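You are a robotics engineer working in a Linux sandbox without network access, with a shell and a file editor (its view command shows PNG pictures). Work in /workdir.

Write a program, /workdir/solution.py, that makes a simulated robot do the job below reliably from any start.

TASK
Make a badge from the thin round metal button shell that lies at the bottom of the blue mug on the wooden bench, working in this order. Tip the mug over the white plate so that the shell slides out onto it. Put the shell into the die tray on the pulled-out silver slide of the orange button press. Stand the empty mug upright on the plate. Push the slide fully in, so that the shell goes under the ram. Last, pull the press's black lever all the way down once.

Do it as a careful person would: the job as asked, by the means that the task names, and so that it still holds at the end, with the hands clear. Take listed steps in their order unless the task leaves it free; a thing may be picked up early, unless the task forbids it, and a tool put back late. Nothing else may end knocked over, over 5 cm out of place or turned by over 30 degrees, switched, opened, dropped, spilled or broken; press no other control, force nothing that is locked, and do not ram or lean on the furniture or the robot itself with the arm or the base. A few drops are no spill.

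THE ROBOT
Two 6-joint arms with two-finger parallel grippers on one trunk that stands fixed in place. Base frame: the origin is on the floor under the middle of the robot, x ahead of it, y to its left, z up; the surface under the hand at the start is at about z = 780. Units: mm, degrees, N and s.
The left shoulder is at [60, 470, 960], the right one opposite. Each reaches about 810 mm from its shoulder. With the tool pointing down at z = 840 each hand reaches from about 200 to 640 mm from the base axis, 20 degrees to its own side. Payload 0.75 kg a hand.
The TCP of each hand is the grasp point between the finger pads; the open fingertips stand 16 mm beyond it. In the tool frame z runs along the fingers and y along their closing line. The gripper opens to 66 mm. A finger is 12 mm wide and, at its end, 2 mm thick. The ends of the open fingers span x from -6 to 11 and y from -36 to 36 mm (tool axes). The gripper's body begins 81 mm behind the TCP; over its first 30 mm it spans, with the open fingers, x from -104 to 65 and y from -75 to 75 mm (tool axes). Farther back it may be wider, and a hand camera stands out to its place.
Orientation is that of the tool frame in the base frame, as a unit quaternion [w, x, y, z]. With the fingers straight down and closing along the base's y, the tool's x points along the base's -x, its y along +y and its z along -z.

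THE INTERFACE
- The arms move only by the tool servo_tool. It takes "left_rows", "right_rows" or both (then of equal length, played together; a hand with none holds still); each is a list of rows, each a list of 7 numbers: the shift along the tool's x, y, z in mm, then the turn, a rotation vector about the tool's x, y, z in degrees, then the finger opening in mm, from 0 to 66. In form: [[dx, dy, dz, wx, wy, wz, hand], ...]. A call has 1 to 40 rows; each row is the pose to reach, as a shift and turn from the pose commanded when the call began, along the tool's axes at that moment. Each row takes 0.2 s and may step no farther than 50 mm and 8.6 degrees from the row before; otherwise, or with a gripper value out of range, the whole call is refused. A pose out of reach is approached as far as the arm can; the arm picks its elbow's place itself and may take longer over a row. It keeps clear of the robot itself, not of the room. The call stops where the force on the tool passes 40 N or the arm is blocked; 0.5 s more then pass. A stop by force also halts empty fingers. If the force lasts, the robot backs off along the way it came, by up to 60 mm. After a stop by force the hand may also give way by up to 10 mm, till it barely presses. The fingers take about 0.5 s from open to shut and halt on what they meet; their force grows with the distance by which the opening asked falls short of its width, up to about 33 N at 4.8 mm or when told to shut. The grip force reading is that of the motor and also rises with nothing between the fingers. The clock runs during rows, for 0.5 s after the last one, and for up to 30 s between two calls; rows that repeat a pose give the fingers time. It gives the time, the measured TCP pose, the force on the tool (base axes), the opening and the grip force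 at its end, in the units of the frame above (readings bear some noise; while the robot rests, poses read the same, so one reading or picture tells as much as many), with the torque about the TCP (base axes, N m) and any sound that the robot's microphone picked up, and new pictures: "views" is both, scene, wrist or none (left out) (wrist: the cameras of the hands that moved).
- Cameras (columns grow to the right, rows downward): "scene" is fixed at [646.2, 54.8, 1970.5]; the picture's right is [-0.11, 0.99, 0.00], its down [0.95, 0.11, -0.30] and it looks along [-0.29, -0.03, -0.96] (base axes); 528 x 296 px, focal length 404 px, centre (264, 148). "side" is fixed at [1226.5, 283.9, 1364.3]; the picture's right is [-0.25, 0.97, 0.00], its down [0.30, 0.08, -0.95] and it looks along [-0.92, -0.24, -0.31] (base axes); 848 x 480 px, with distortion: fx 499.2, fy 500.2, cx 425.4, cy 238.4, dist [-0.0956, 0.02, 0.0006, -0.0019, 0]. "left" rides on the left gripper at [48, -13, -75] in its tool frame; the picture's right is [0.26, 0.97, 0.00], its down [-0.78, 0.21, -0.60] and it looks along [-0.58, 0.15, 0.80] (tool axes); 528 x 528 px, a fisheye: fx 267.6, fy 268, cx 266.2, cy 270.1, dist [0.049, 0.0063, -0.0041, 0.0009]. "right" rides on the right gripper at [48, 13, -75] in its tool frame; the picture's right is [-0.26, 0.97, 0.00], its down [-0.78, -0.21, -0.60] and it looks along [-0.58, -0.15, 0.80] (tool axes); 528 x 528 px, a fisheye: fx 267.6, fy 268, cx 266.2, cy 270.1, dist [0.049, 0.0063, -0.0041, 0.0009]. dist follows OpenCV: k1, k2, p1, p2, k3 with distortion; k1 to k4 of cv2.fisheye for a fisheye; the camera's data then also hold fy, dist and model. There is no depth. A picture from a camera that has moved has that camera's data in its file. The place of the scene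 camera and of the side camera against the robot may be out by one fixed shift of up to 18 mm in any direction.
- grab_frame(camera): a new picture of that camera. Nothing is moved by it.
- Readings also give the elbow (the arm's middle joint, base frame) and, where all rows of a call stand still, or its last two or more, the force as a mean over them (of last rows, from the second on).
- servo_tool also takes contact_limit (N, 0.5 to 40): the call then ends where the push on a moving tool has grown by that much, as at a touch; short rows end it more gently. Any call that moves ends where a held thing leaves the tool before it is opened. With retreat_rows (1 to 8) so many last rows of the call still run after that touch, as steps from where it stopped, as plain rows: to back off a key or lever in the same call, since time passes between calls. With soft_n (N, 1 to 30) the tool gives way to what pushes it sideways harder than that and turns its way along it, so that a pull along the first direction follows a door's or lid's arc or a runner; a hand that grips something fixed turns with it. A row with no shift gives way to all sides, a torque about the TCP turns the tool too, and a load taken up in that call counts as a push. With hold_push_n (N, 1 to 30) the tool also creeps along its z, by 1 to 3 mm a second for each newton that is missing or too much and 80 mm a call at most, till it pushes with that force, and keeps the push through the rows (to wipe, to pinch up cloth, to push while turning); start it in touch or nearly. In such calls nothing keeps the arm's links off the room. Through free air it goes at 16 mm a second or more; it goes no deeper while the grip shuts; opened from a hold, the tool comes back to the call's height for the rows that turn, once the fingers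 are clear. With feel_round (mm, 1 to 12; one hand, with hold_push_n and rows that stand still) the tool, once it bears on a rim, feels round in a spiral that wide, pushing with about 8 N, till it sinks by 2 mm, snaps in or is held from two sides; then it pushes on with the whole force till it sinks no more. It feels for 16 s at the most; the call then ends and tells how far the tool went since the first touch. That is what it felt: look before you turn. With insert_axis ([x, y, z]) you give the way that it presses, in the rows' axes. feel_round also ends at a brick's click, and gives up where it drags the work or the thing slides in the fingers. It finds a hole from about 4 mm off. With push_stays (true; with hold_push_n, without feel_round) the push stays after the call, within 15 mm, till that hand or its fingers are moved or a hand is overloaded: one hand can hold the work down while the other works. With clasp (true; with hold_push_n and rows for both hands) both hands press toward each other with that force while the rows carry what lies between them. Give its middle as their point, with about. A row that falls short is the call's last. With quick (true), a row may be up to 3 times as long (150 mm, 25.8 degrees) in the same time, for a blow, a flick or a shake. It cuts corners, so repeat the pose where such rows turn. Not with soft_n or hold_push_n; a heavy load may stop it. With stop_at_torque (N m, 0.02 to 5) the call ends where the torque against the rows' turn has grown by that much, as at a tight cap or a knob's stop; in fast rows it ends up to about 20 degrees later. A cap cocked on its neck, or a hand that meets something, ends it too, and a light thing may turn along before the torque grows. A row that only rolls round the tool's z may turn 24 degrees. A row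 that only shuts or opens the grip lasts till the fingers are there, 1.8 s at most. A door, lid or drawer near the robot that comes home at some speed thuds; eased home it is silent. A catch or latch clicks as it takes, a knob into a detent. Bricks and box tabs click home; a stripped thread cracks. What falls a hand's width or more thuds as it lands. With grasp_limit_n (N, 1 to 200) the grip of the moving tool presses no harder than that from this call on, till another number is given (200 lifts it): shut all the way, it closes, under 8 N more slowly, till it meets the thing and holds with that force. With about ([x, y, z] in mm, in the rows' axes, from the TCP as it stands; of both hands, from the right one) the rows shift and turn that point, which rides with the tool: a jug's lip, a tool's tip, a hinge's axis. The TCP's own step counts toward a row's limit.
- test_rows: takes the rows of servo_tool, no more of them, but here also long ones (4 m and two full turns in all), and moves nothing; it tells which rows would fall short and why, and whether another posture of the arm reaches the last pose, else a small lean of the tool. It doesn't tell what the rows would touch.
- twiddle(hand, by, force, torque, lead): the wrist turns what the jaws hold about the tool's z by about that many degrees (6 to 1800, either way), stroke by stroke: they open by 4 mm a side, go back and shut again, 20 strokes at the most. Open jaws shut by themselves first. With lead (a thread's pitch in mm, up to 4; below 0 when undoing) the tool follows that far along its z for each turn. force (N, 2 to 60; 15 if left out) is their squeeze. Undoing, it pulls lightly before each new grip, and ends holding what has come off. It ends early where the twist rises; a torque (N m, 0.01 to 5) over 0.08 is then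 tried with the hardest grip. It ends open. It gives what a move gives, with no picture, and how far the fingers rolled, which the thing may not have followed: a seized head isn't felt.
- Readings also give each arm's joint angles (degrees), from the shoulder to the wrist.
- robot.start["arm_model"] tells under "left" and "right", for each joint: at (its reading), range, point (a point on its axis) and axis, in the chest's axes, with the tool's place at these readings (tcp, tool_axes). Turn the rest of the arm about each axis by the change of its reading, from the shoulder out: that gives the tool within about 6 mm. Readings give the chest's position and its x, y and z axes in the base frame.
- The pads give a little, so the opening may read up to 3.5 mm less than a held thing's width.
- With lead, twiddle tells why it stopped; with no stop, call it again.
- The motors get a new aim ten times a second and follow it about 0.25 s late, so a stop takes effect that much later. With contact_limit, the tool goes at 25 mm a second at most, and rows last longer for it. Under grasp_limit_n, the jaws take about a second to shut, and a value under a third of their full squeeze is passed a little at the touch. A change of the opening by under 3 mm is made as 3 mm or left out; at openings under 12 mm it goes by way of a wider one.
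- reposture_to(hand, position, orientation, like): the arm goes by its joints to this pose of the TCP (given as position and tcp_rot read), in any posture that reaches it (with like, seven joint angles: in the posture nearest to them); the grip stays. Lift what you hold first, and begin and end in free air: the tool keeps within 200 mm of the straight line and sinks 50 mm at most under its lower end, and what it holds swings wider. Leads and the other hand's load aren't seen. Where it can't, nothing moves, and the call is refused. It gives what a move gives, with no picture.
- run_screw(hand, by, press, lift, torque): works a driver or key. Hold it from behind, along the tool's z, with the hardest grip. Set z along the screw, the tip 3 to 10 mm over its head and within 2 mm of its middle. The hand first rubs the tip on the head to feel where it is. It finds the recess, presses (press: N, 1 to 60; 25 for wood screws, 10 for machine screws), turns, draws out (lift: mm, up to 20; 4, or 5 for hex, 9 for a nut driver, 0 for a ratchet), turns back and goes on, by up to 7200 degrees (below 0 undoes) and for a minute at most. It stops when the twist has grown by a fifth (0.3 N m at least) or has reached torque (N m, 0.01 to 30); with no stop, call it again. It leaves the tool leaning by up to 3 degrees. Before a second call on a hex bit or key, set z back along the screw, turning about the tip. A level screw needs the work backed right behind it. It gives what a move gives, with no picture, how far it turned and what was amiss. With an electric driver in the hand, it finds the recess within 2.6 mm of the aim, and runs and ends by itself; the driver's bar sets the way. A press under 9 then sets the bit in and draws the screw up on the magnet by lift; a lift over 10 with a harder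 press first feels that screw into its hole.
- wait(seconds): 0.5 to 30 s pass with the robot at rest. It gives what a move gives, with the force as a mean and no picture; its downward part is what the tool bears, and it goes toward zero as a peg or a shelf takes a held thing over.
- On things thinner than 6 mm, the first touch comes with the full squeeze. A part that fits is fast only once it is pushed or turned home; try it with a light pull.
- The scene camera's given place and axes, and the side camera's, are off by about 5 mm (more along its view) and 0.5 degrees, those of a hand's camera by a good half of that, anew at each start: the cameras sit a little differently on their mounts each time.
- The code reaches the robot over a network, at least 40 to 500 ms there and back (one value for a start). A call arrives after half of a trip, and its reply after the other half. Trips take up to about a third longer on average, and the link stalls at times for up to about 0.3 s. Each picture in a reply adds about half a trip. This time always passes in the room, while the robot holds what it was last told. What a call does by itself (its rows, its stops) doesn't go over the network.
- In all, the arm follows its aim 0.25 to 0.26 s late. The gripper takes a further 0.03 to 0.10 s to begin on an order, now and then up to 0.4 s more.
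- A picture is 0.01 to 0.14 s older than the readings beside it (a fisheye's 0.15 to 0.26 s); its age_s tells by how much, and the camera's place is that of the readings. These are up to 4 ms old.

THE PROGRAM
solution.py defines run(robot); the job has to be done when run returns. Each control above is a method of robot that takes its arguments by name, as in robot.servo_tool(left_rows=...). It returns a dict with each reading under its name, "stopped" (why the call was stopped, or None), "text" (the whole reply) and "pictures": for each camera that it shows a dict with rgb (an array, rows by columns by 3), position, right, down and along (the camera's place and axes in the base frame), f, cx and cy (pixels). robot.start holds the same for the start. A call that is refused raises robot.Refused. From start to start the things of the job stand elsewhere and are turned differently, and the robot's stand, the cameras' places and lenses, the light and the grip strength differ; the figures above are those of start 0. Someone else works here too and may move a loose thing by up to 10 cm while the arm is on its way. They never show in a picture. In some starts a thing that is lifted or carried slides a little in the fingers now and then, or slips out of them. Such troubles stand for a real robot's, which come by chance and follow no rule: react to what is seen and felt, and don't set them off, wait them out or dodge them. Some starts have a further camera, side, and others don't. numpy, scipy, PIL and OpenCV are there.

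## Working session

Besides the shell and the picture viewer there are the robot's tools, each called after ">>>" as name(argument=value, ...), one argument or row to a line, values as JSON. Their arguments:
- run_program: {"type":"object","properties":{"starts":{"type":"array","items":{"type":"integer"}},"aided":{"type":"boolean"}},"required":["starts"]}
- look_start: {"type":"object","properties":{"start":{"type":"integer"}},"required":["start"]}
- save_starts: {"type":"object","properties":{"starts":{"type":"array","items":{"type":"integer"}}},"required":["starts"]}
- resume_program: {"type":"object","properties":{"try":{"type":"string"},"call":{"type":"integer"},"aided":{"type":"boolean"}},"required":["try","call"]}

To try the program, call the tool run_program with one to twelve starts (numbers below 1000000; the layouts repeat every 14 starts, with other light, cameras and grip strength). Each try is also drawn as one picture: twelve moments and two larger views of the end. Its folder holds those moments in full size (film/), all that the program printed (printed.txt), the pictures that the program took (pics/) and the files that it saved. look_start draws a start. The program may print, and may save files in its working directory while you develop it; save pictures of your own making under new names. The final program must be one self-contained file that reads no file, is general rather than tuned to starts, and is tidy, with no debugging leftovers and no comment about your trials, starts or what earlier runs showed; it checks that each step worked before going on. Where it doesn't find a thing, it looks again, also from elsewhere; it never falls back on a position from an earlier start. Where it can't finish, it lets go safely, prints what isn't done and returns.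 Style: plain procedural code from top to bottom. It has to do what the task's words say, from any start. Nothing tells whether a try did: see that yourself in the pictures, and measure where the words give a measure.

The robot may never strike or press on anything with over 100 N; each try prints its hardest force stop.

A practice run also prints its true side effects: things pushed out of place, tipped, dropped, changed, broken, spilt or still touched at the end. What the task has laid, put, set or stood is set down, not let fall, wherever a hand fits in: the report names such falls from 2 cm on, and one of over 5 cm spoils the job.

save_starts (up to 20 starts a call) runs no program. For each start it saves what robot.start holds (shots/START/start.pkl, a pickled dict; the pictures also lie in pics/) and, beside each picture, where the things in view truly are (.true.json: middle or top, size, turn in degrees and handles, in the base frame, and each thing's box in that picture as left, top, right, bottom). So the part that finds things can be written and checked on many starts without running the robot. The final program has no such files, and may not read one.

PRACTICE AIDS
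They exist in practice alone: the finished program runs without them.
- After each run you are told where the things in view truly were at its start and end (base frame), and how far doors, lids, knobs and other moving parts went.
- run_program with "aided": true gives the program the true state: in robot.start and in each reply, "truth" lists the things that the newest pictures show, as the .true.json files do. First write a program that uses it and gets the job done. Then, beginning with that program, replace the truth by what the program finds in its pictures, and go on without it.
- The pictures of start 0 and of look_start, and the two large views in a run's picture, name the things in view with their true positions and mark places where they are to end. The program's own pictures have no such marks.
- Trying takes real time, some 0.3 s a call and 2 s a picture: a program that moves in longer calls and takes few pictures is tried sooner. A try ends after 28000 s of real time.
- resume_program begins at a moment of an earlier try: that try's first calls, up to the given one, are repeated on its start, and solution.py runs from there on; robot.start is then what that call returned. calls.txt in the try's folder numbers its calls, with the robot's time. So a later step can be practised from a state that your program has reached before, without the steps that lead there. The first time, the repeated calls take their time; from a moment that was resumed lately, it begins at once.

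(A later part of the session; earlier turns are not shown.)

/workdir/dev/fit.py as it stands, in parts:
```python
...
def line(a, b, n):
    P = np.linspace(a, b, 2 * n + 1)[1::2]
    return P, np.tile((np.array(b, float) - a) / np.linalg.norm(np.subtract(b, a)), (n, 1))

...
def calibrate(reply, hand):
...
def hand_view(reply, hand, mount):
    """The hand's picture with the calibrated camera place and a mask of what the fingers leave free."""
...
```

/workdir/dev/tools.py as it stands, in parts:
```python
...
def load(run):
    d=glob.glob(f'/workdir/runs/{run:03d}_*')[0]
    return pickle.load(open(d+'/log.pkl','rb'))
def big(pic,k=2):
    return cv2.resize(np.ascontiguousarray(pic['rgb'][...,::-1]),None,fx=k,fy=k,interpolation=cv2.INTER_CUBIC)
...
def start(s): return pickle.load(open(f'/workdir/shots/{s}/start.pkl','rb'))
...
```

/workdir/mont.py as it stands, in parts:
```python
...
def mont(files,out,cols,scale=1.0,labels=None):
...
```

```bash
cd /workdir/dev; cat base.py cam.py fit.py
```

```text
import numpy as np, cv2, pickle, time
from scipy.spatial.transform import Rotation as Rot

def quat_R(q): return Rot.from_quat([q[1], q[2], q[3], q[0]]).as_matrix()
def R_quat(R):
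    q = Rot.from_matrix(R).as_quat(); return [float(q[3]), float(q[0]), float(q[1]), float(q[2])]
def rv(v): return Rot.from_rotvec(np.radians(v)).as_matrix()
def vr(R): return np.degrees(Rot.from_matrix(R).as_rotvec())
DOWN = np.diag([-1., 1., -1.])
def aim(az, tilt, roll=0.):
    return rv([0, 0, az]) @ rv([0, -tilt, 0]) @ DOWN @ rv([0, 0, roll])
S = {}
LOG = []
def begin(robot):
    S['robot'] = robot
    S['last'] = robot.start
    for h in ('left', 'right'):
        S[h] = dict(p=np.array(robot.start[h + '_position'], float), R=quat_R(robot.start[h + '_tcp_rot']), g=robot.start[h + '_finger_gap'])
def pose(h):
    r = S['last']; return np.array(r[h + '_position'], float), quat_R(r[h + '_tcp_rot'])
def rec(tag, r):
    LOG.append((tag, r, {h: dict(S[h]) for h in ('left', 'right')}))
def save():
    pickle.dump(LOG, open('log.pkl', 'wb'))
def path(p0, R0, p1, R1, step, turn):
    w = vr(R0.T @ R1)
    n = int(max(1, np.ceil(np.linalg.norm(p1 - p0) / step), np.ceil(np.linalg.norm(w) / turn)))
    return [(p0 + (p1 - p0) * k / n, R0 @ rv(w * k / n)) for k in range(1, n + 1)]
def play(h, poses, g=None, views='none', tag='', **kw):
    a = S[h]
    if g is not None: a['g'] = g
    for i in range(0, len(poses), 40):
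        part = poses[i:i + 40]
        rows = [[*map(float, a['R'].T @ (p - a['p'])), *map(float, vr(a['R'].T @ R)), float(a['g'])] for p, R in part]
        r = S['robot'].servo_tool(**{h + '_rows': rows}, views=views if i + 40 >= len(poses) else 'none', **kw)
        S['last'] = r
        a['p'], a['R'] = part[-1]
        p, R = pose(h)
        print(f"[{tag}] t={r['t']} {h} cmd {a['p'].round(1)} err {(p - a['p']).round(1)} rot {vr(R @ a['R'].T).round(1)} F {r[h + '_contact_force']} gap {r[h + '_finger_gap']} gf {r[h+'_finger_force']} q {r[h + '_joint angles']} stop {r['stopped']}")
        rec(tag, r)
        if r['stopped']:
            pass
            a['p'], a['R'] = p, R
            break
    return r
def move(h, p=None, R=None, g=None, step=30., turn=7., hold=0, **kw):
    a = S[h]
    p = a['p'] if p is None else np.array(p, float)
    R = a['R'] if R is None else R
    return play(h, path(a['p'], a['R'], p, R, step, turn) + [(p, R)] * hold, g, **kw)
def grab(cam, tag=''):
    r = S['robot'].grab_frame(camera=cam); rec(tag, r); return r
def truth(r=None):
    r = r or S['last']
    return {t['name']: t for t in r['truth']}
def settle(h, p, R, tol=1.5, n=5, views='none', tag='settle', **kw):
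    a = S[h]
    for i in range(n):
        q, Q = pose(h)
        e, w = p - q, vr(R @ Q.T)
        if np.linalg.norm(e) < tol and np.linalg.norm(w) < 1.0: break
        move(h, a['p'] + e, rv(w) @ a['R'], step=10, turn=4, hold=1, tag=tag, **kw)
    print('   settled', i, (pose(h)[0] - p).round(1), vr(pose(h)[1] @ R.T).round(1))
def look(h, tag):
    r = move(h, views='wrist', tag=tag)
    return hand_view(r, h, S['mount'][h])
def show(r):
    T = truth(r)
    for n in ('mug', 'button shell', 'dinner plate'):
        if n in T: print('     ', n, T[n]['centre'], 'yaw', T[n]['yaw'], 'tilt', T[n]['tilt'], T[n].get('foot_top_z'), T[n].get('handles'))
def cam_axes(pic):
    A = np.column_stack([pic['right'], pic['down'], pic['along']])
    U, _, Vt = np.linalg.svd(A)
    return np.array(pic['position'], float), U @ Vt

def to_pixels(pic, Q):
    Q = np.atleast_2d(Q)
    k = pic.get('dist')
    if pic.get('model') == 'fisheye':
        r = np.hypot(Q[:, 0], Q[:, 1]) + 1e-9
        t = np.arctan2(r, Q[:, 2])
        s = t * (1 + k[0] * t**2 + k[1] * t**4 + k[2] * t**6 + k[3] * t**8) / r
        x, y = Q[:, 0] * s, Q[:, 1] * s
    else:
        x, y = Q[:, 0] / Q[:, 2], Q[:, 1] / Q[:, 2]
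        if k is not None:
            r2 = x * x + y * y
            s = 1 + k[0] * r2 + k[1] * r2**2 + k[4] * r2**3
            x, y = x * s + 2 * k[2] * x * y + k[3] * (r2 + 2 * x * x), y * s + k[2] * (r2 + 2 * y * y) + 2 * k[3] * x * y
    return np.column_stack([pic['f'] * x + pic['cx'], pic.get('fy', pic['f']) * y + pic['cy']])

def project(pic, P, view=None):
    c, A = view or cam_axes(pic)
    return to_pixels(pic, (np.atleast_2d(P) - c) @ A)

def to_rays(pic, uv):
    uv = np.atleast_2d(np.asarray(uv, float))
    x, y = (uv[:, 0] - pic['cx']) / pic['f'], (uv[:, 1] - pic['cy']) / pic.get('fy', pic['f'])
    k = pic.get('dist')
    if pic.get('model') == 'fisheye':
        d = np.hypot(x, y) + 1e-9
        t = d.copy()
        for _ in range(10):
            t = d / (1 + k[0] * t**2 + k[1] * t**4 + k[2] * t**6 + k[3] * t**8)
        return np.column_stack([x / d * np.sin(t), y / d * np.sin(t), np.cos(t)])
    if k is not None:
        x, y = cv2.undistortPoints(np.column_stack([x, y])[:, None], np.eye(3), np.asarray(k, float))[:, 0].T
    D = np.column_stack([x, y, np.ones_like(x)])
    return D / np.linalg.norm(D, axis=1)[:, None]

def on_level(pic, uv, z, view=None):
    c, A = view or cam_axes(pic)
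    D = to_rays(pic, uv) @ A.T
    return c + D * ((z - c[2]) / D[:, 2])[:, None]

def circle(c, r, n=72):
    a = np.linspace(0, 2 * np.pi, n, endpoint=False)
    return np.asarray(c, float) + r * np.column_stack([np.cos(a), np.sin(a), 0 * a])
from scipy.ndimage import map_coordinates
from scipy.optimize import least_squares

def smooth(pic, sigma=0.8):
    return cv2.GaussianBlur(pic['rgb'].astype(np.float32), (0, 0), sigma)

def sample(image, uv):
    return map_coordinates(image, [uv[..., 1], uv[..., 0]], order=1, mode='nearest')

def line(a, b, n):
    P = np.linspace(a, b, 2 * n + 1)[1::2]
    return P, np.tile((np.array(b, float) - a) / np.linalg.norm(np.subtract(b, a)), (n, 1))

def join(parts):
    return np.vstack([p[0] for p in parts]), np.vstack([p[1] for p in parts])

def outline_pixels(pic, Q, T):
    uv = to_pixels(pic, Q)
    t = to_pixels(pic, Q + 0.2 * T) - uv
    t /= np.linalg.norm(t, axis=1)[:, None] + 1e-12
    return uv, np.column_stack([t[:, 1], -t[:, 0]])

def find_edges(image, uv, n, reach):
    """Steepest fall of the image along n near each point: offset and size."""
    s = np.arange(-reach - 1, reach + 1.01, 0.5)
    v = sample(image, uv[:, None] + n[:, None] * s[None, :, None])
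    fall = v[:, :-4] - v[:, 4:]
    s = s[2:-2]
    k = np.clip(np.argmax(fall * np.exp(-0.5 * (s / reach)**2), axis=1), 1, len(s) - 2)
    i = np.arange(len(uv))
    a, b, c = fall[i, k - 1], fall[i, k], fall[i, k + 1]
    return s[k] + 0.25 * np.clip((a - c) / np.minimum(a - 2 * b + c, -1e-9), -2, 2), b

def fit_outline(pic, image, outline, place, x, sigma, reaches, floor):
    """Move an outline onto the image's edges. outline(x) gives its points and tangents, place(x) its pose
    in the camera's frame; sigma is how far x is expected from zero. Returns x and the share of points that match."""
    x, sigma = np.array(x, float), np.array(sigma, float)
    for reach in (*reaches, None):
        P, T = outline(x)
        t, M = place(x)
        uv, n = outline_pixels(pic, P @ M.T + t, T @ M.T)
        off, size = find_edges(image, uv, n, reach or 3)
        seen = visible(pic, uv)
        good = seen & (size > floor)
        if good.sum() < 8:
            return x, 0.0
        if reach is None:
            return x, float((good & (np.abs(off) < 1.5)).sum() / max(seen.sum(), 0.3 * len(uv)))
        P, edge, n = P[good], (uv + n * off[:, None])[good], n[good]
        def misfit(y):
            t, M = place(y)
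            d = ((to_pixels(pic, P @ M.T + t) - edge) * n).sum(1) / max(0.5, reach / 5)
            return np.r_[np.sign(d) * np.sqrt(np.log1p(d * d)), y / sigma]
        x = least_squares(misfit, x, x_scale=sigma, max_nfev=15).x

def visible(pic, uv):
    h, w = pic['rgb'].shape[:2]
    ok = (uv[:, 0] > 3) & (uv[:, 0] < w - 4) & (uv[:, 1] > 3) & (uv[:, 1] < h - 4)
    if 'free' in pic:
        ok[ok] = pic['free'][uv[ok, 1].round().astype(int), uv[ok, 0].round().astype(int)] > 0
    return ok

def finger_outline(gap):
    parts = []
    for s in (-1, 1):
        top, low = np.array([7.8, s * gap / 2, 15.6]), np.array([-1.35, s * gap / 2, 15.6])
        back = top + [0, s * 3, 0]
        for a, b, n in ((low + [-16.2, s * 4.3, -45], low, 14), (low, top, 4), (back, back + [5.1, s * 10.7, -25], 12)):
            P, T = line(a, b, n)
            parts.append((P, T * s))
    return join(parts)

def calibrate(reply, hand):
    pic = reply['pictures'][hand]
    p, R = np.array(reply[hand + '_position']), quat_R(reply[hand + '_tcp_rot'])
    C, A = cam_axes(pic)
    C, A = R.T @ (C - p), R.T @ A
    P, T = finger_outline(reply[hand + '_finger_gap'])
    image = -np.sqrt(smooth(pic)[..., 0])
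    def place(x):
        B = (rv(x[3:]) @ A).T
        return -B @ (C + x[:3]), B
    g = np.arange(-15, 15.1, 1.5)
    shifts = np.array(np.meshgrid(g, g, g)).reshape(3, -1).T
    uv, n = outline_pixels(pic, ((P - C)[None] - shifts[:, None]).reshape(-1, 3) @ A, np.tile(T @ A, (len(shifts), 1)))
    score = np.minimum(sample(image, uv - 3 * n) - sample(image, uv + 3 * n), 5).reshape(len(shifts), -1).mean(1)
    x, match = fit_outline(pic, image, lambda x: (P, T), place, [*shifts[score.argmax()], 0, 0, 0], [5, 5, 5, .25, .25, .25], (6, 3, 2), 1.0)
    return C + x[:3], rv(x[3:]) @ A, match

def hand_view(reply, hand, mount):
    """The hand's picture with the calibrated camera place and a mask of what the fingers leave free."""
    pic = dict(reply['pictures'][hand])
    p, R = np.array(reply[hand + '_position'], float), quat_R(reply[hand + '_tcp_rot'])
    C, A = mount[:2]
    pic['position'], pic['tcp'] = p + R @ C, (p, R)
    pic['right'], pic['down'], pic['along'] = (R @ A).T
    free = np.zeros(pic['rgb'].shape[:2], np.uint8)
    cv2.circle(free, (int(pic['cx']), int(pic['cy'])), 300, 1, -1)
    g = reply[hand + '_finger_gap'] / 2
    for s in (-1, 1):
        corners = np.array([[-36, 8, -80], [-1.35, 0, 15.6], [7.8, 0, 15.6], [7.8, 3, 15.6], [15, 18, -20], [27, 27, -32], [30, 50, -55], [0, 60, -80], [-36, 8, -80]]) + [0, g, 0]
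        P = np.vstack([np.linspace(a, b, 8) for a, b in zip(corners[:-1], corners[1:])]) * [1, s, 1]
        blot = np.zeros_like(free)
        cv2.fillPoly(blot, [to_pixels(pic, (P - C) @ A).round().astype(np.int32)], 1)
        free[cv2.dilate(blot, np.ones((7, 7), np.uint8)) > 0] = 0
    pic['free'] = free
    return pic

def fit_pose(pic, image, shape, guess, sigma, reaches, floor):
    """Pose of a shape near guess. It may shift, and turn about the hand, as the arm's true pose differs from the read one."""
    C, A = cam_axes(pic)
    pivot = pic['tcp'][0] if 'tcp' in pic else guess[0]
    def posed(x):
        E = rv(x[3:])
        return pivot + E @ (guess[0] + x[:3] - pivot), E @ guess[1]
    def place(x):
        p, R = posed(x)
        return A.T @ (p - C), A.T @ R
    def outline(x):
        p, R = posed(x)
        return shape(R.T @ (C - p))
    x, match = fit_outline(pic, image, outline, place, np.zeros(6), sigma, reaches, floor)
    return posed(x), match, x

def arc(r, z, a, b, n):
    t = np.linspace(a, b, 2 * n + 1)[1::2]
    return np.column_stack([r * np.cos(t), r * np.sin(t), 0 * t + z]), np.sign(b - a) * np.column_stack([-np.sin(t), np.cos(t), 0 * t])

def blueness(pic):
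    c = smooth(pic) + 12
    return (c[..., 2] - c[..., 0]) / (c[..., 2] + c[..., 0])

MUG_R, MUG_H = 39.0, 95.0
def mug_wall(eye):
    a = np.arctan2(eye[1], eye[0]); w = np.arccos(min(0.95, MUG_R / np.hypot(eye[0], eye[1])))
    side = lambda t, z: [MUG_R * np.cos(t), MUG_R * np.sin(t), z]
    return join([arc(MUG_R - 1, 1.5, a + 0.85 * w, a - 0.85 * w, 20), line(side(a - w, 8), side(a - w, MUG_H - 3), 16),
                 arc(MUG_R - .3, MUG_H - 1, a - w, a + w, 24), line(side(a + w, MUG_H - 3), side(a + w, 8), 16)])

from scipy.interpolate import CubicSpline
HANDLE = CubicSpline(range(8), [[41, 0, 17], [56, 0, 24], [66, 0, 35], [72, 0, 49], [73, 0, 61], [68, 0, 73], [58, 0, 80], [47, 0, 79]])
def unit(v):
    return v / (np.linalg.norm(v, axis=-1, keepdims=True) + 1e-12)
def mug_outline(eye):
    u = np.linspace(0.5, 6.7, 22)
    P, T = HANDLE(u), unit(HANDLE(u, 1))
    N = np.cross([0, 1., 0], T)
    n = unit(np.cross(T, P - eye))
    a, b = 4.3 * (n * N).sum(1), 6.7 * n[:, 1]
    side = ((4.3 * a)[:, None] * N + np.outer(6.7 * b, [0, 1, 0])) / np.hypot(a, b)[:, None]
    P, T = np.vstack([P + side, P - side]), np.vstack([T, -T])
    along = eye + (P - eye)[:, None] * np.linspace(0.3, 2.5, 90)[None, :, None]
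    clear = ~((np.hypot(along[..., 0], along[..., 1]) < MUG_R + 2) & (np.abs(along[..., 2] - MUG_H / 2) < MUG_H / 2 + 2)).any(1)
    return join([mug_wall(eye), (P[clear], T[clear])])
```

```bash
cd /workdir/dev; cat tools.py ik.py e4.py e5.py; cat ../mont.py
```

```text
import sys; sys.path.insert(0,'/workdir')
exec(open('/workdir/dev/base.py').read()); exec(open('/workdir/dev/cam.py').read())
from mont import mont
import glob,json
def load(run):
    d=glob.glob(f'/workdir/runs/{run:03d}_*')[0]
    return pickle.load(open(d+'/log.pkl','rb'))
def big(pic,k=2):
    return cv2.resize(np.ascontiguousarray(pic['rgb'][...,::-1]),None,fx=k,fy=k,interpolation=cv2.INTER_CUBIC)
def draw(im,uv,col=(0,255,0),k=2,r=1):
    for u,v in uv:
        if np.isfinite(u+v) and abs(u)<3000 and abs(v)<3000: cv2.circle(im,(int(round((u+.5)*k-.5)),int(round((v+.5)*k-.5))),r,col,-1)
def seg(a,b,n=20):
    return np.linspace(a,b,n)
def rect(c,w,h,n=12):
    c=np.array(c,float);P=[c+[sx*w/2,sy*h/2,0] for sx,sy in((1,1),(-1,1),(-1,-1),(1,-1))]
    return np.vstack([seg(P[i],P[(i+1)%4],n) for i in range(4)])
exec(open('/workdir/dev/fit.py').read())
def start(s): return pickle.load(open(f'/workdir/shots/{s}/start.pkl','rb'))
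def mount(r,h):
    p=np.array(r[h+'_position']);R=quat_R(r[h+'_tcp_rot']);C,A=cam_axes(r['pictures'][h]);return R.T@(C-p),R.T@A
def joints(h, p, R, near=None):
    """nominal IK: q1,q2,q4,q5,q6,q7 (deg) and stretch"""
    s = 1 if h == 'left' else -1
    W = p - 200 * R[:, 2] - [60, 470 * s, 960]
    az = np.arctan2(W[1], W[0]); r = np.hypot(W[0], W[1]); d = np.linalg.norm(W)
    a, b = 305.9, 300.
    c = np.clip((a * a + d * d - b * b) / (2 * a * d), -1, 1)
    up = np.arctan2(W[2], r) + np.arccos(c)
    E = a * np.array([np.cos(up), np.sin(up)])
    fa = np.arctan2(W[2] - E[1], r - E[0])
    F = rv([0, 0, np.degrees(az)]) @ rv([0, -np.degrees(fa), 0])
    Q = F.T @ R
    z = Q[:, 2]
    q6 = np.degrees(np.arccos(z[0])); q5 = np.degrees(np.arctan2(z[1], -z[2]))
    B = rv([q5, 0, 0]) @ rv([0, q6, 0]) @ np.array([[0, 0, 1.], [0, 1, 0], [-1, 0, 0]])
    q7 = np.degrees(np.arctan2((B.T @ Q)[1, 0], (B.T @ Q)[0, 0]))
    return np.array([-s * np.degrees(az), 81.9 - 19.3 + 16.2 + 0.0 - np.degrees(up), np.degrees(up - fa) + 11.2, -s * q5, q6, -s * q7]).round(0), round(d)
def inhand(prev, tag):
    pic = look('left', tag); show(S['last'])
    p0, R0 = pic['tcp']
    (p, R), match, x = fit_pose(pic, blueness(pic), mug_outline, (p0 + R0 @ prev[0], R0 @ prev[1]), [4, 4, 4, 5, 5, 5], (12, 8, 4, 2), 0.06)
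    held = (R0.T @ (p - p0), R0.T @ R)
    print('   held', held[0].round(1), 'rot', vr(held[1] @ S['G']).round(1), round(match, 2), 'foot', p.round(0), 'tilt', np.degrees(np.arccos(R[2, 2])).round(0))
    return held
def run(robot):
    begin(robot)
    S['mount'] = {h: calibrate(robot.start, h) for h in ('left', 'right')}
    T = truth(robot.start)
    mug = (np.array([*T['button shell']['centre'][:2], 780.]), rv([0, 0, 90])); pl = np.array(T['dinner plate']['centre'])
    P = 33
    G = S['G'] = aim(-90, 90 - P); g = np.array([71, 0, 54]) + G @ [-3.2, 0, 6]
    def goal(back): return mug[0] + mug[1] @ (g - back * G[:, 2]), mug[1] @ G
    move('left', *goal(110), tag='pre')
    for back in (70, 32, 0):
        settle('left', *goal(back), tol=4 if back > 40 else 1.5)
        pic = look('left', f'back{back}')
        mug, match, x = fit_pose(pic, blueness(pic), mug_outline, mug, [8, 8, 6, 3, 3, 3], (16, 10, 5, 3, 2), 0.06)
        print('   mug', mug[0].round(1), x.round(1), match)
        S['left']['g'] = 22
    r = move('left', g=0, hold=4, tag='shut')
    p0, R0 = pose('left')
    held = (R0.T @ (mug[0] - p0), R0.T @ mug[1])
    held = inhand(held, 'held0')
    settle('left', p0 + [0, 0, 20], R0, tol=5); held = inhand(held, 'held1')
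    settle('left', p0 + [0, 0, 60], R0, tol=5); held = inhand(held, 'held2')
    if abs(vr(held[1] @ G)).max() > 20: return save()
    az = -10
    def mugpose(roll, q, lip, low):
        R = aim(az, 90 - q, roll)
        m = R @ held[1][:, 2]; base = held[0]
        u = np.array([0, 0, -1.]) + m * m[2]; u /= np.linalg.norm(u) + 1e-9
        top = R @ base + 95 * m
        p = np.array([lip[0], lip[1], 0.]) - top - 39 * u * min(1, abs(roll) / 60)
        p[2] = low - min((top + 39 * u)[2], (R @ base + 39 * u)[2])
        return p, R, np.degrees(np.arcsin(m[2]))
    lip = pl[:2] + [22, 28]
    p, R, el = mugpose(0, P, lip, 850)
    settle('left', p, R, tol=8); held = inhand(held, 'over')
    last = np.array([0, P, 850])
    for nxt in ((70, 20, 845), (105, 15, 828), (115, 15, 815), (122, 15, 808), (130, 15, 803), (145, 15, 803)):
        off = S['left']['p'] - pose('left')[0]
        poses = [mugpose(x[0], x[1], lip, x[2])[:2] for x in np.linspace(last, nxt, int(max(abs(nxt[0] - last[0]) / 3, abs(nxt[1] - last[1]))) + 2)[1:]]
        last = np.array(nxt)
        print('elev', mugpose(nxt[0], nxt[1], lip, nxt[2])[2])
        r = play('left', [(p + off, R) for p, R in poses], tag=f'roll{nxt}')
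        if r['stopped']: return save()
        settle('left', *poses[-1], tol=4, n=2)
        held = inhand(held, f'roll{nxt}')
    settle('left', pose('left')[0] + [0, 0, 60], S['left']['R'], tol=8); held = inhand(held, 'up')
    show(grab('scene'))
    save()
def run(robot):
    begin(robot)
    S['left']['p'] += [0, 0, 38]; S['left']['g'] = 0
    r = move('right', views='wrist', tag='cal')
    S['mount'] = {'right': calibrate(r, 'right')}
    move('left', [430, 200, 980], aim(-10, 60, 0), tag='away')
    sh = np.array([424, 24, 786.]); tr = np.array([550, -250, 807.])
    move('right', [400, -200, 1000], aim(45, 20))
    for d, h, az, t in ((60, 200, 52, 10), (60, 120, 52, 25), (20, 70, 52, 38), (10, 40, 52, 38), (10, 60, 80, 30)):
        R = aim(az, t); u = np.array([np.cos(np.radians(az)), np.sin(np.radians(az)), 0])
        move('right', sh - d * u + [0, 0, h], R, hold=1); look('right', f'sh{h}')
    move('right', [400, -150, 950], aim(45, 30))
    for d, h, az, t in ((100, 150, 60, 30), (60, 90, 45, 38), (20, 50, 45, 38), (100, 90, 0, 38), (130, 60, 0, 50), (150, 200, 0, 40), (130, 290, 0, 60), (150, 150, -30, 40)):
        R = aim(az, t); u = np.array([np.cos(np.radians(az)), np.sin(np.radians(az)), 0])
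        move('right', tr - d * u + [0, 0, h], R, hold=1); look('right', f'tr{d}_{h}_{az}')
    save()
import sys,cv2,numpy as np
def mont(files,out,cols,scale=1.0,labels=None):
    ims=[cv2.imread(f) if isinstance(f,str) else f for f in files]
    ims=[i if i is not None else np.zeros((10,10,3),np.uint8) for i in ims]
    ims=[cv2.resize(i,None,fx=scale,fy=scale,interpolation=cv2.INTER_AREA if scale<1 else cv2.INTER_CUBIC) for i in ims]
    h=max(i.shape[0] for i in ims);w=max(i.shape[1] for i in ims)
    rows=(len(ims)+cols-1)//cols
    M=np.zeros((rows*h,cols*w,3),np.uint8)
    for k,i in enumerate(ims):
        r,c=divmod(k,cols);M[r*h:r*h+i.shape[0],c*w:c*w+i.shape[1]]=i
        l=labels[k] if labels else (files[k].split('/')[-1] if isinstance(files[k],str) else str(k))
        cv2.putText(M,str(l),(c*w+3,r*h+14),0,0.45,(0,255,0),1)
    cv2.imwrite(out,M)
if __name__=='__main__':
    mont(sys.argv[4:],sys.argv[1],int(sys.argv[2]),float(sys.argv[3]))
```

```bash
cd /workdir; python mont.py m.png 3 1.0 runs/006_start0/pics/0{48_left,56_right,58_right,60_right,63_right,65_right}.png; python mont.py m2.png 3 1.0 runs/006_start0/pics/0{69,72,74,77,79,82,84,87}_right.png; cat runs/006_start0/printed.txt | cut -c1-220; cat shots/0/pics/*scene.true.json | head -c 5000
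```

```text
[cal] t=61.6 right cmd [ 300.  -470.3 1158.5] err [0. 0. 0.] rot [0. 0. 0.] F [0.0, -0.4, 0.4] gap 66.0 gf 0.0 q [0.0, -19.3, 0.0, 90.7, -0.1, 109.1, -0.2] stop None
[away] t=66.8 left cmd [430. 200. 980.] err [  0.9  -3.7 -27.9] rot [-0.6 -0.6 -0.4] F [8.6, -13.1, -9.2] gap 9.9 gf 32.7 q [50.4, 6.2, 0.0, 126.1, -99.0, 34.4, 123.5] stop None
[] t=69.7 right cmd [ 400. -200. 1000.] err [-1.5 -4.5 -0.5] rot [-0.9 -0.  -0.3] F [-10.4, -7.8, -2.0] gap 66.0 gf 0.1 q [37.3, 2.4, 0.0, 100.9, 2.1, 57.4, -8.4] stop None
[] t=71.8 right cmd [387.1 -23.3 986. ] err [ 2.  -2.9 -3.2] rot [-0.6 -0.7 -0. ] F [-13.4, -19.8, -7.3] gap 66.0 gf 0.1 q [53.9, 34.3, 0.0, 54.7, -1.2, 81.1, 1.9] stop None
[sh200] t=72.7 right cmd [387.1 -23.3 986. ] err [ 2.  -2.8 -3.1] rot [-0.6 -0.7 -0. ] F [-14.0, -18.1, -6.2] gap 66.0 gf 0.1 q [53.9, 34.3, 0.0, 54.7, -1.2, 81.1, 1.9] stop None
[] t=74.2 right cmd [387.1 -23.3 906. ] err [  1.5  -4.  -22.6] rot [-2.6  1.3 -0.2] F [13.1, 17.1, -3.6] gap 66.0 gf 0.0 q [53.9, 30.0, 0.0, 83.9, -2.0, 43.9, 3.1] stop None
[sh120] t=75.1 right cmd [387.1 -23.3 906. ] err [  1.4  -4.  -22.5] rot [-2.5  1.2 -0.1] F [12.2, 16.8, -2.8] gap 66.0 gf 0.1 q [53.9, 30.0, 0.0, 84.0, -2.0, 43.9, 3.1] stop None
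[] t=76.8 right cmd [411.7   8.2 856. ] err [ 2.5 -0.7  1.8] rot [-0.3 -0.4  0. ] F [1.4, 2.5, 5.8] gap 66.0 gf 0.0 q [53.9, 34.2, 0.0, 87.9, -4.6, 20.1, 5.5] stop None
[sh70] t=77.7 right cmd [411.7   8.2 856. ] err [ 2.5 -0.8  1.4] rot [-0.3 -0.4  0. ] F [1.8, 0.9, 5.1] gap 66.0 gf 0.1 q [53.9, 34.2, 0.0, 87.9, -4.6, 20.1, 5.5] stop None
[] t=79.1 right cmd [417.8  16.1 826. ] err [ 0.1 -3.9 -2.8] rot [-0.9  0.   0. ] F [-8.2, -12.9, 4.8] gap 66.0 gf 0.1 q [53.9, 39.0, 0.0, 86.4, -5.1, 17.6, 6.0] stop None
[sh40] t=80.0 right cmd [417.8  16.1 826. ] err [ 0.3 -3.7 -2.9] rot [-0.9  0.   0. ] F [-8.6, -12.6, 5.7] gap 66.0 gf 0.1 q [53.9, 39.0, 0.0, 86.3, -5.1, 17.6, 6.0] stop None
[] t=82.0 right cmd [422.3  14.2 846. ] err [ 0.9 -2.1 -3. ] rot [-0.8 -0.4  0.1] F [-14.4, -15.1, 2.0] gap 66.0 gf 0.1 q [48.3, 42.1, 0.0, 72.7, 22.1, 41.8, -45.5] stop None
[sh60] t=82.9 right cmd [422.3  14.2 846. ] err [ 1.  -2.  -2.9] rot [-0.8 -0.4  0.1] F [-12.9, -14.5, 1.3] gap 66.0 gf 0.1 q [48.3, 42.1, 0.0, 72.6, 22.1, 41.8, -45.5] stop None
[] t=85.2 right cmd [ 400. -150.  950.] err [  2.5   2.1 -13. ] rot [-1.3  0.8  0.3] F [10.8, 10.3, -3.0] gap 66.0 gf 0.1 q [42.9, 9.2, 0.0, 107.4, 1.4, 35.0, -3.5] stop None
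[] t=87.7 right cmd [ 500.  -336.6  957. ] err [-0.4 -0.6 -0.7] rot [-0.5 -0.2 -0. ] F [-15.1, -0.3, -2.9] gap 66.0 gf 0.0 q [7.0, 10.7, 0.0, 101.6, 29.6, 52.4, -68.2] stop None
[tr100_150_60] t=88.6 right cmd [ 500.  -336.6  957. ] err [-0.2 -0.5 -0.6] rot [-0.5 -0.2 -0. ] F [-13.9, 0.5, -1.5] gap 66.0 gf 0.0 q [7.0, 10.7, 0.0, 101.5, 29.6, 52.4, -68.2] stop None
[] t=90.2 right cmd [ 507.6 -292.4  897. ] err [3.4 0.  5.7] rot [-0.2 -0.7  0.3] F [2.5, -0.6, 6.8] gap 66.0 gf 0.0 q [14.1, 14.2, 0.0, 111.9, 44.4, 26.7, -66.9] stop None
[tr60_90_45] t=91.1 right cmd [ 507.6 -292.4  897. ] err [3.3 0.  5.4] rot [-0.1 -0.6  0.1] F [1.4, -0.4, 6.6] gap 66.0 gf 0.0 q [14.1, 14.2, 0.0, 111.9, 44.4, 26.6, -66.9] stop None
[] t=92.4 right cmd [ 535.9 -264.1  857. ] err [-1.1 -2.4  0.8] rot [-0.5  0.2  0.1] F [-12.3, -4.3, 5.4] gap 66.0 gf 0.2 q [16.8, 24.1, 0.0, 106.1, 48.0, 22.8, -69.0] stop None
[tr20_50_45] t=93.4 right cmd [ 535.9 -264.1  857. ] err [-0.9 -2.3  0.9] rot [-0.5  0.2  0.1] F [-11.3, -3.8, 5.4] gap 66.0 gf 0.0 q [16.8, 24.1, 0.0, 106.1, 48.0, 22.8, -69.0] stop None
[] t=95.8 right cmd [ 450. -250.  897.] err [  2.6  -1.4 -11.3] rot [-1.2  1.   0.3] F [12.6, 7.4, -7.6] gap 66.0 gf 0.0 q [39.1, 12.4, 0.0, 118.1, -51.6, 29.9, 79.7] stop None
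[tr100_90_0] t=96.7 right cmd [ 450. -250.  897.] err [  2.5  -1.5 -11.2] rot [-1.2  1.   0.3] F [11.3, 7.8, -5.7] gap 66.0 gf 0.0 q [39.1, 12.4, 0.0, 118.1, -51.6, 29.9, 79.7] stop None
[] t=98.1 right cmd [ 420. -250.  867.] err [4.9 0.3 4. ] rot [ 0.2 -0.4 -0.2] F [2.4, 1.1, 6.3] gap 66.0 gf 0.0 q [46.2, 13.0, 0.0, 130.2, -94.7, 33.9, 129.5] stop None
[tr130_60_0] t=99.0 right cmd [ 420. -250.  867.] err [4.8 0.2 3.8] rot [ 0.1 -0.4 -0.2] F [2.3, -0.2, 6.3] gap 66.0 gf 0.1 q [46.3, 13.1, 0.0, 130.3, -94.7, 34.0, 129.5] stop None
[] t=101.0 right cmd [ 400. -250. 1007.] err [ -0.2  -0.1 -14. ] rot [-1.7  0.6  0.4] F [2.4, 2.5, -9.9] gap 66.0 gf 0.2 q [46.4, -5.1, 0.0, 118.0, -40.6, 46.3, 68.7] stop None
[tr150_200_0] t=101.9 right cmd [ 400. -250. 1007.] err [ -0.1   0.  -13.6] rot [-1.6  0.6  0.4] F [2.1, 1.3, -9.3] gap 66.0 gf 0.0 q [46.3, -5.1, 0.0, 117.9, -40.6, 46.3, 68.7] stop None
[] t=103.7 right cmd [ 420. -250. 1097.] err [  2.    1.6 -13.9] rot [-1.6  1.2  0.2] F [3.3, -0.4, -7.8] gap 66.0 gf 0.0 q [49.5, -10.3, 0.0, 115.6, -61.7, 48.4, 81.1] stop None
[tr130_290_0] t=104.6 right cmd [ 420. -250. 1097.] err [  1.9   1.4 -13.5] rot [-1.5  1.1  0.1] F [3.8, 1.0, -7.2] gap 66.0 gf 0.1 q [49.6, -10.3, 0.0, 115.6, -61.7, 48.5, 81.1] stop None
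[] t=106.9 right cmd [ 420.1 -175.   957. ] err [ 1.1 -1.8 -0.3] rot [-0.4 -0.2  0.4] F [-7.9, -13.7, -1.4] gap 66.0 gf 0.1 q [55.2, 19.9, 0.0, 92.3, -43.4, 70.1, 100.9] stop None
[tr150_150_-30] t=107.8 right cmd [ 420.1 -175.   957. ] err [ 1.1 -1.5 -0.3] rot [-0.3 -0.4  0.3] F [-5.9, -9.5, -0.7] gap 66.0 gf 0.1 q [55.2, 19.9, 0.0, 92.2, -43.3, 70.2, 101.0] stop None
{"time_s": 0.0, "things": [{"name": "mug", "centre": [470.0, 248.0, 827.0], "size": [116.0, 78.0, 95.0], "yaw": 90.0, "tilt": 0, "foot_top_z": [780.0, 875.0], "handles": [[470.0, 302.0, 835.0]], "box": [320, 202, 364, 234]}, {"name": "dinner plate", "centre": [422.0, 12.0, 792.0], "size": [270.0, 266.0, 25.0], "yaw": -3.0, "tilt": 0, "foot_top_z": [780.0, 805.0], "box": [214, 151, 307, 243]}, {"name": "button shell", "centre": [470.0, 230.0, 790.0], "size": [56.0, 56.0, 7.0], "yaw": 90.0, "tilt": 0, "foot_top_z": [787.0, 794.0], "box": [325, 211, 343, 230]}, {"name": "button press die slide inside", "top": [550.0, -250.0, 807.0], "size": [64.0, 64.0], "yaw": -90.0}, {"name": "button press die slide", "centre": [541.0, -250.0, 808.0], "handles": [[487.0, -250.0, 811.0]], "moves": "slides", "axis": [-1.0, 0.0, 0.0], "now": 100.0, "shut_open": [0.0, 100.0], "box": [148, 204, 179, 244]}, {"name": "button press lever", "centre": [632.0, -250.0, 1065.0], "handles": [[598.0, -250.0, 1105.0]], "moves": "turns", "axis": [0.0, -1.0, 0.0], "pivot": [720.0, -250.0, 960.0], "now": -0.0, "shut_open": [0.0, 48.0], "box": [102, 230, 148, 296]}]}
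```

View /workdir/m.png

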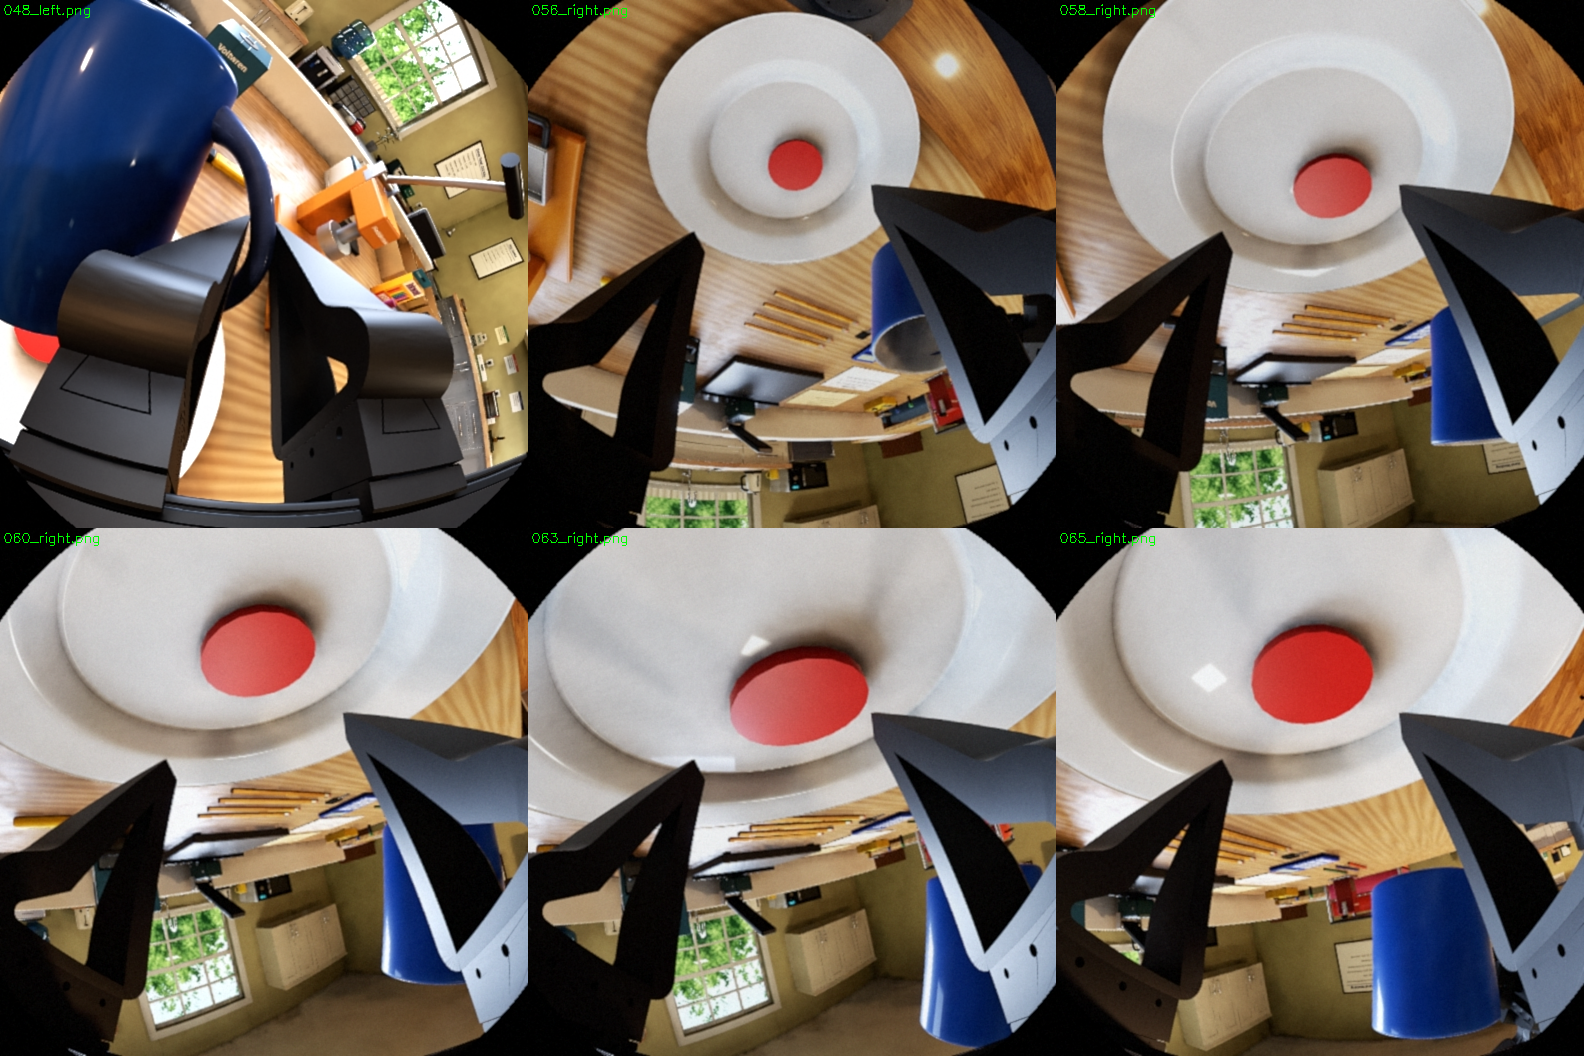

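View /workdir/m2.png

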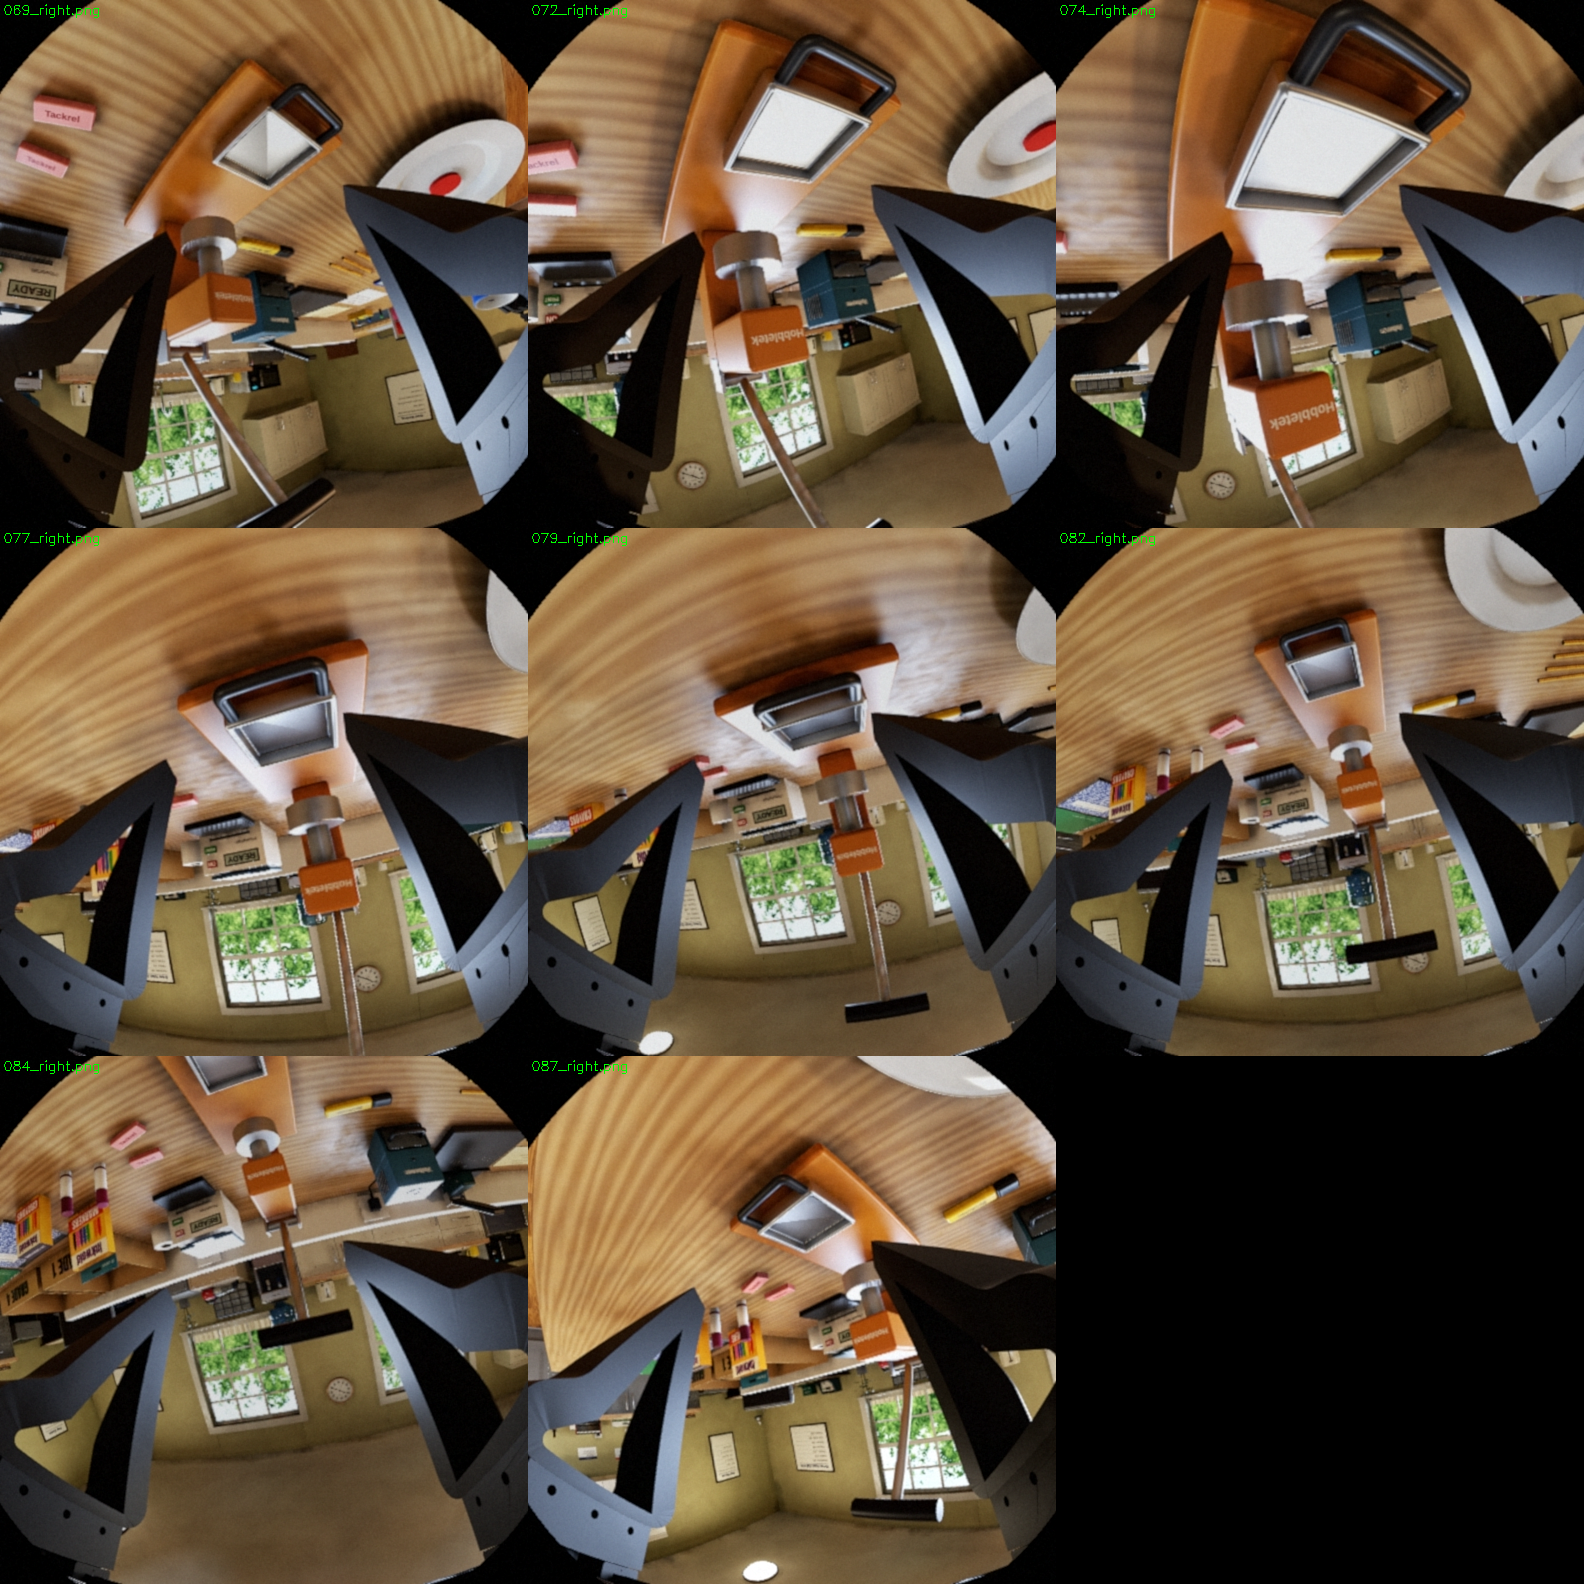

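```bash
cd /workdir/dev; cat > b1.py <<'E'
exec(open('/workdir/dev/tools.py').read())
L=load(6); m=calibrate(start(0),'right')
V={t:hand_view(r,'right',m) for t,r,c in L if 'right' in r.get('pictures',{}) and t!='cal'}
print(V.keys())
def crop(tag,x0,y0,w,h,k):
    im=big(V[tag],k)[y0*k:(y0+h)*k,x0*k:(x0+w)*k].copy()
    for x in range((x0//20+1)*20,x0+w,20):
        cv2.line(im,(int((x-x0+.5)*k),0),(int((x-x0+.5)*k),8),(0,255,0)); cv2.putText(im,str(x),(int((x-x0)*k)-10,20),0,.4,(0,255,0))
    for y in range((y0//20+1)*20,y0+h,20):
        cv2.line(im,(0,int((y-y0+.5)*k)),(8,int((y-y0+.5)*k)),(0,255,0)); cv2.putText(im,str(y),(10,int((y-y0)*k)+5),0,.4,(0,255,0))
    return im
if __name__=='__main__':
  mont([crop('tr20_50_45',100,0,330,250,3),crop('tr60_90_45',120,10,260,200,4),crop('tr100_90_0',160,100,220,170,4),crop('tr150_150_-30',190,70,220,170,4)],'../m.png',2,1,labels=['']*4)
E
python b1.py
```

```text
dict_keys(['sh200', 'sh120', 'sh70', 'sh40', 'sh60', 'tr100_150_60', 'tr60_90_45', 'tr20_50_45', 'tr100_90_0', 'tr130_60_0', 'tr150_200_0', 'tr130_290_0', 'tr150_150_-30'])
```

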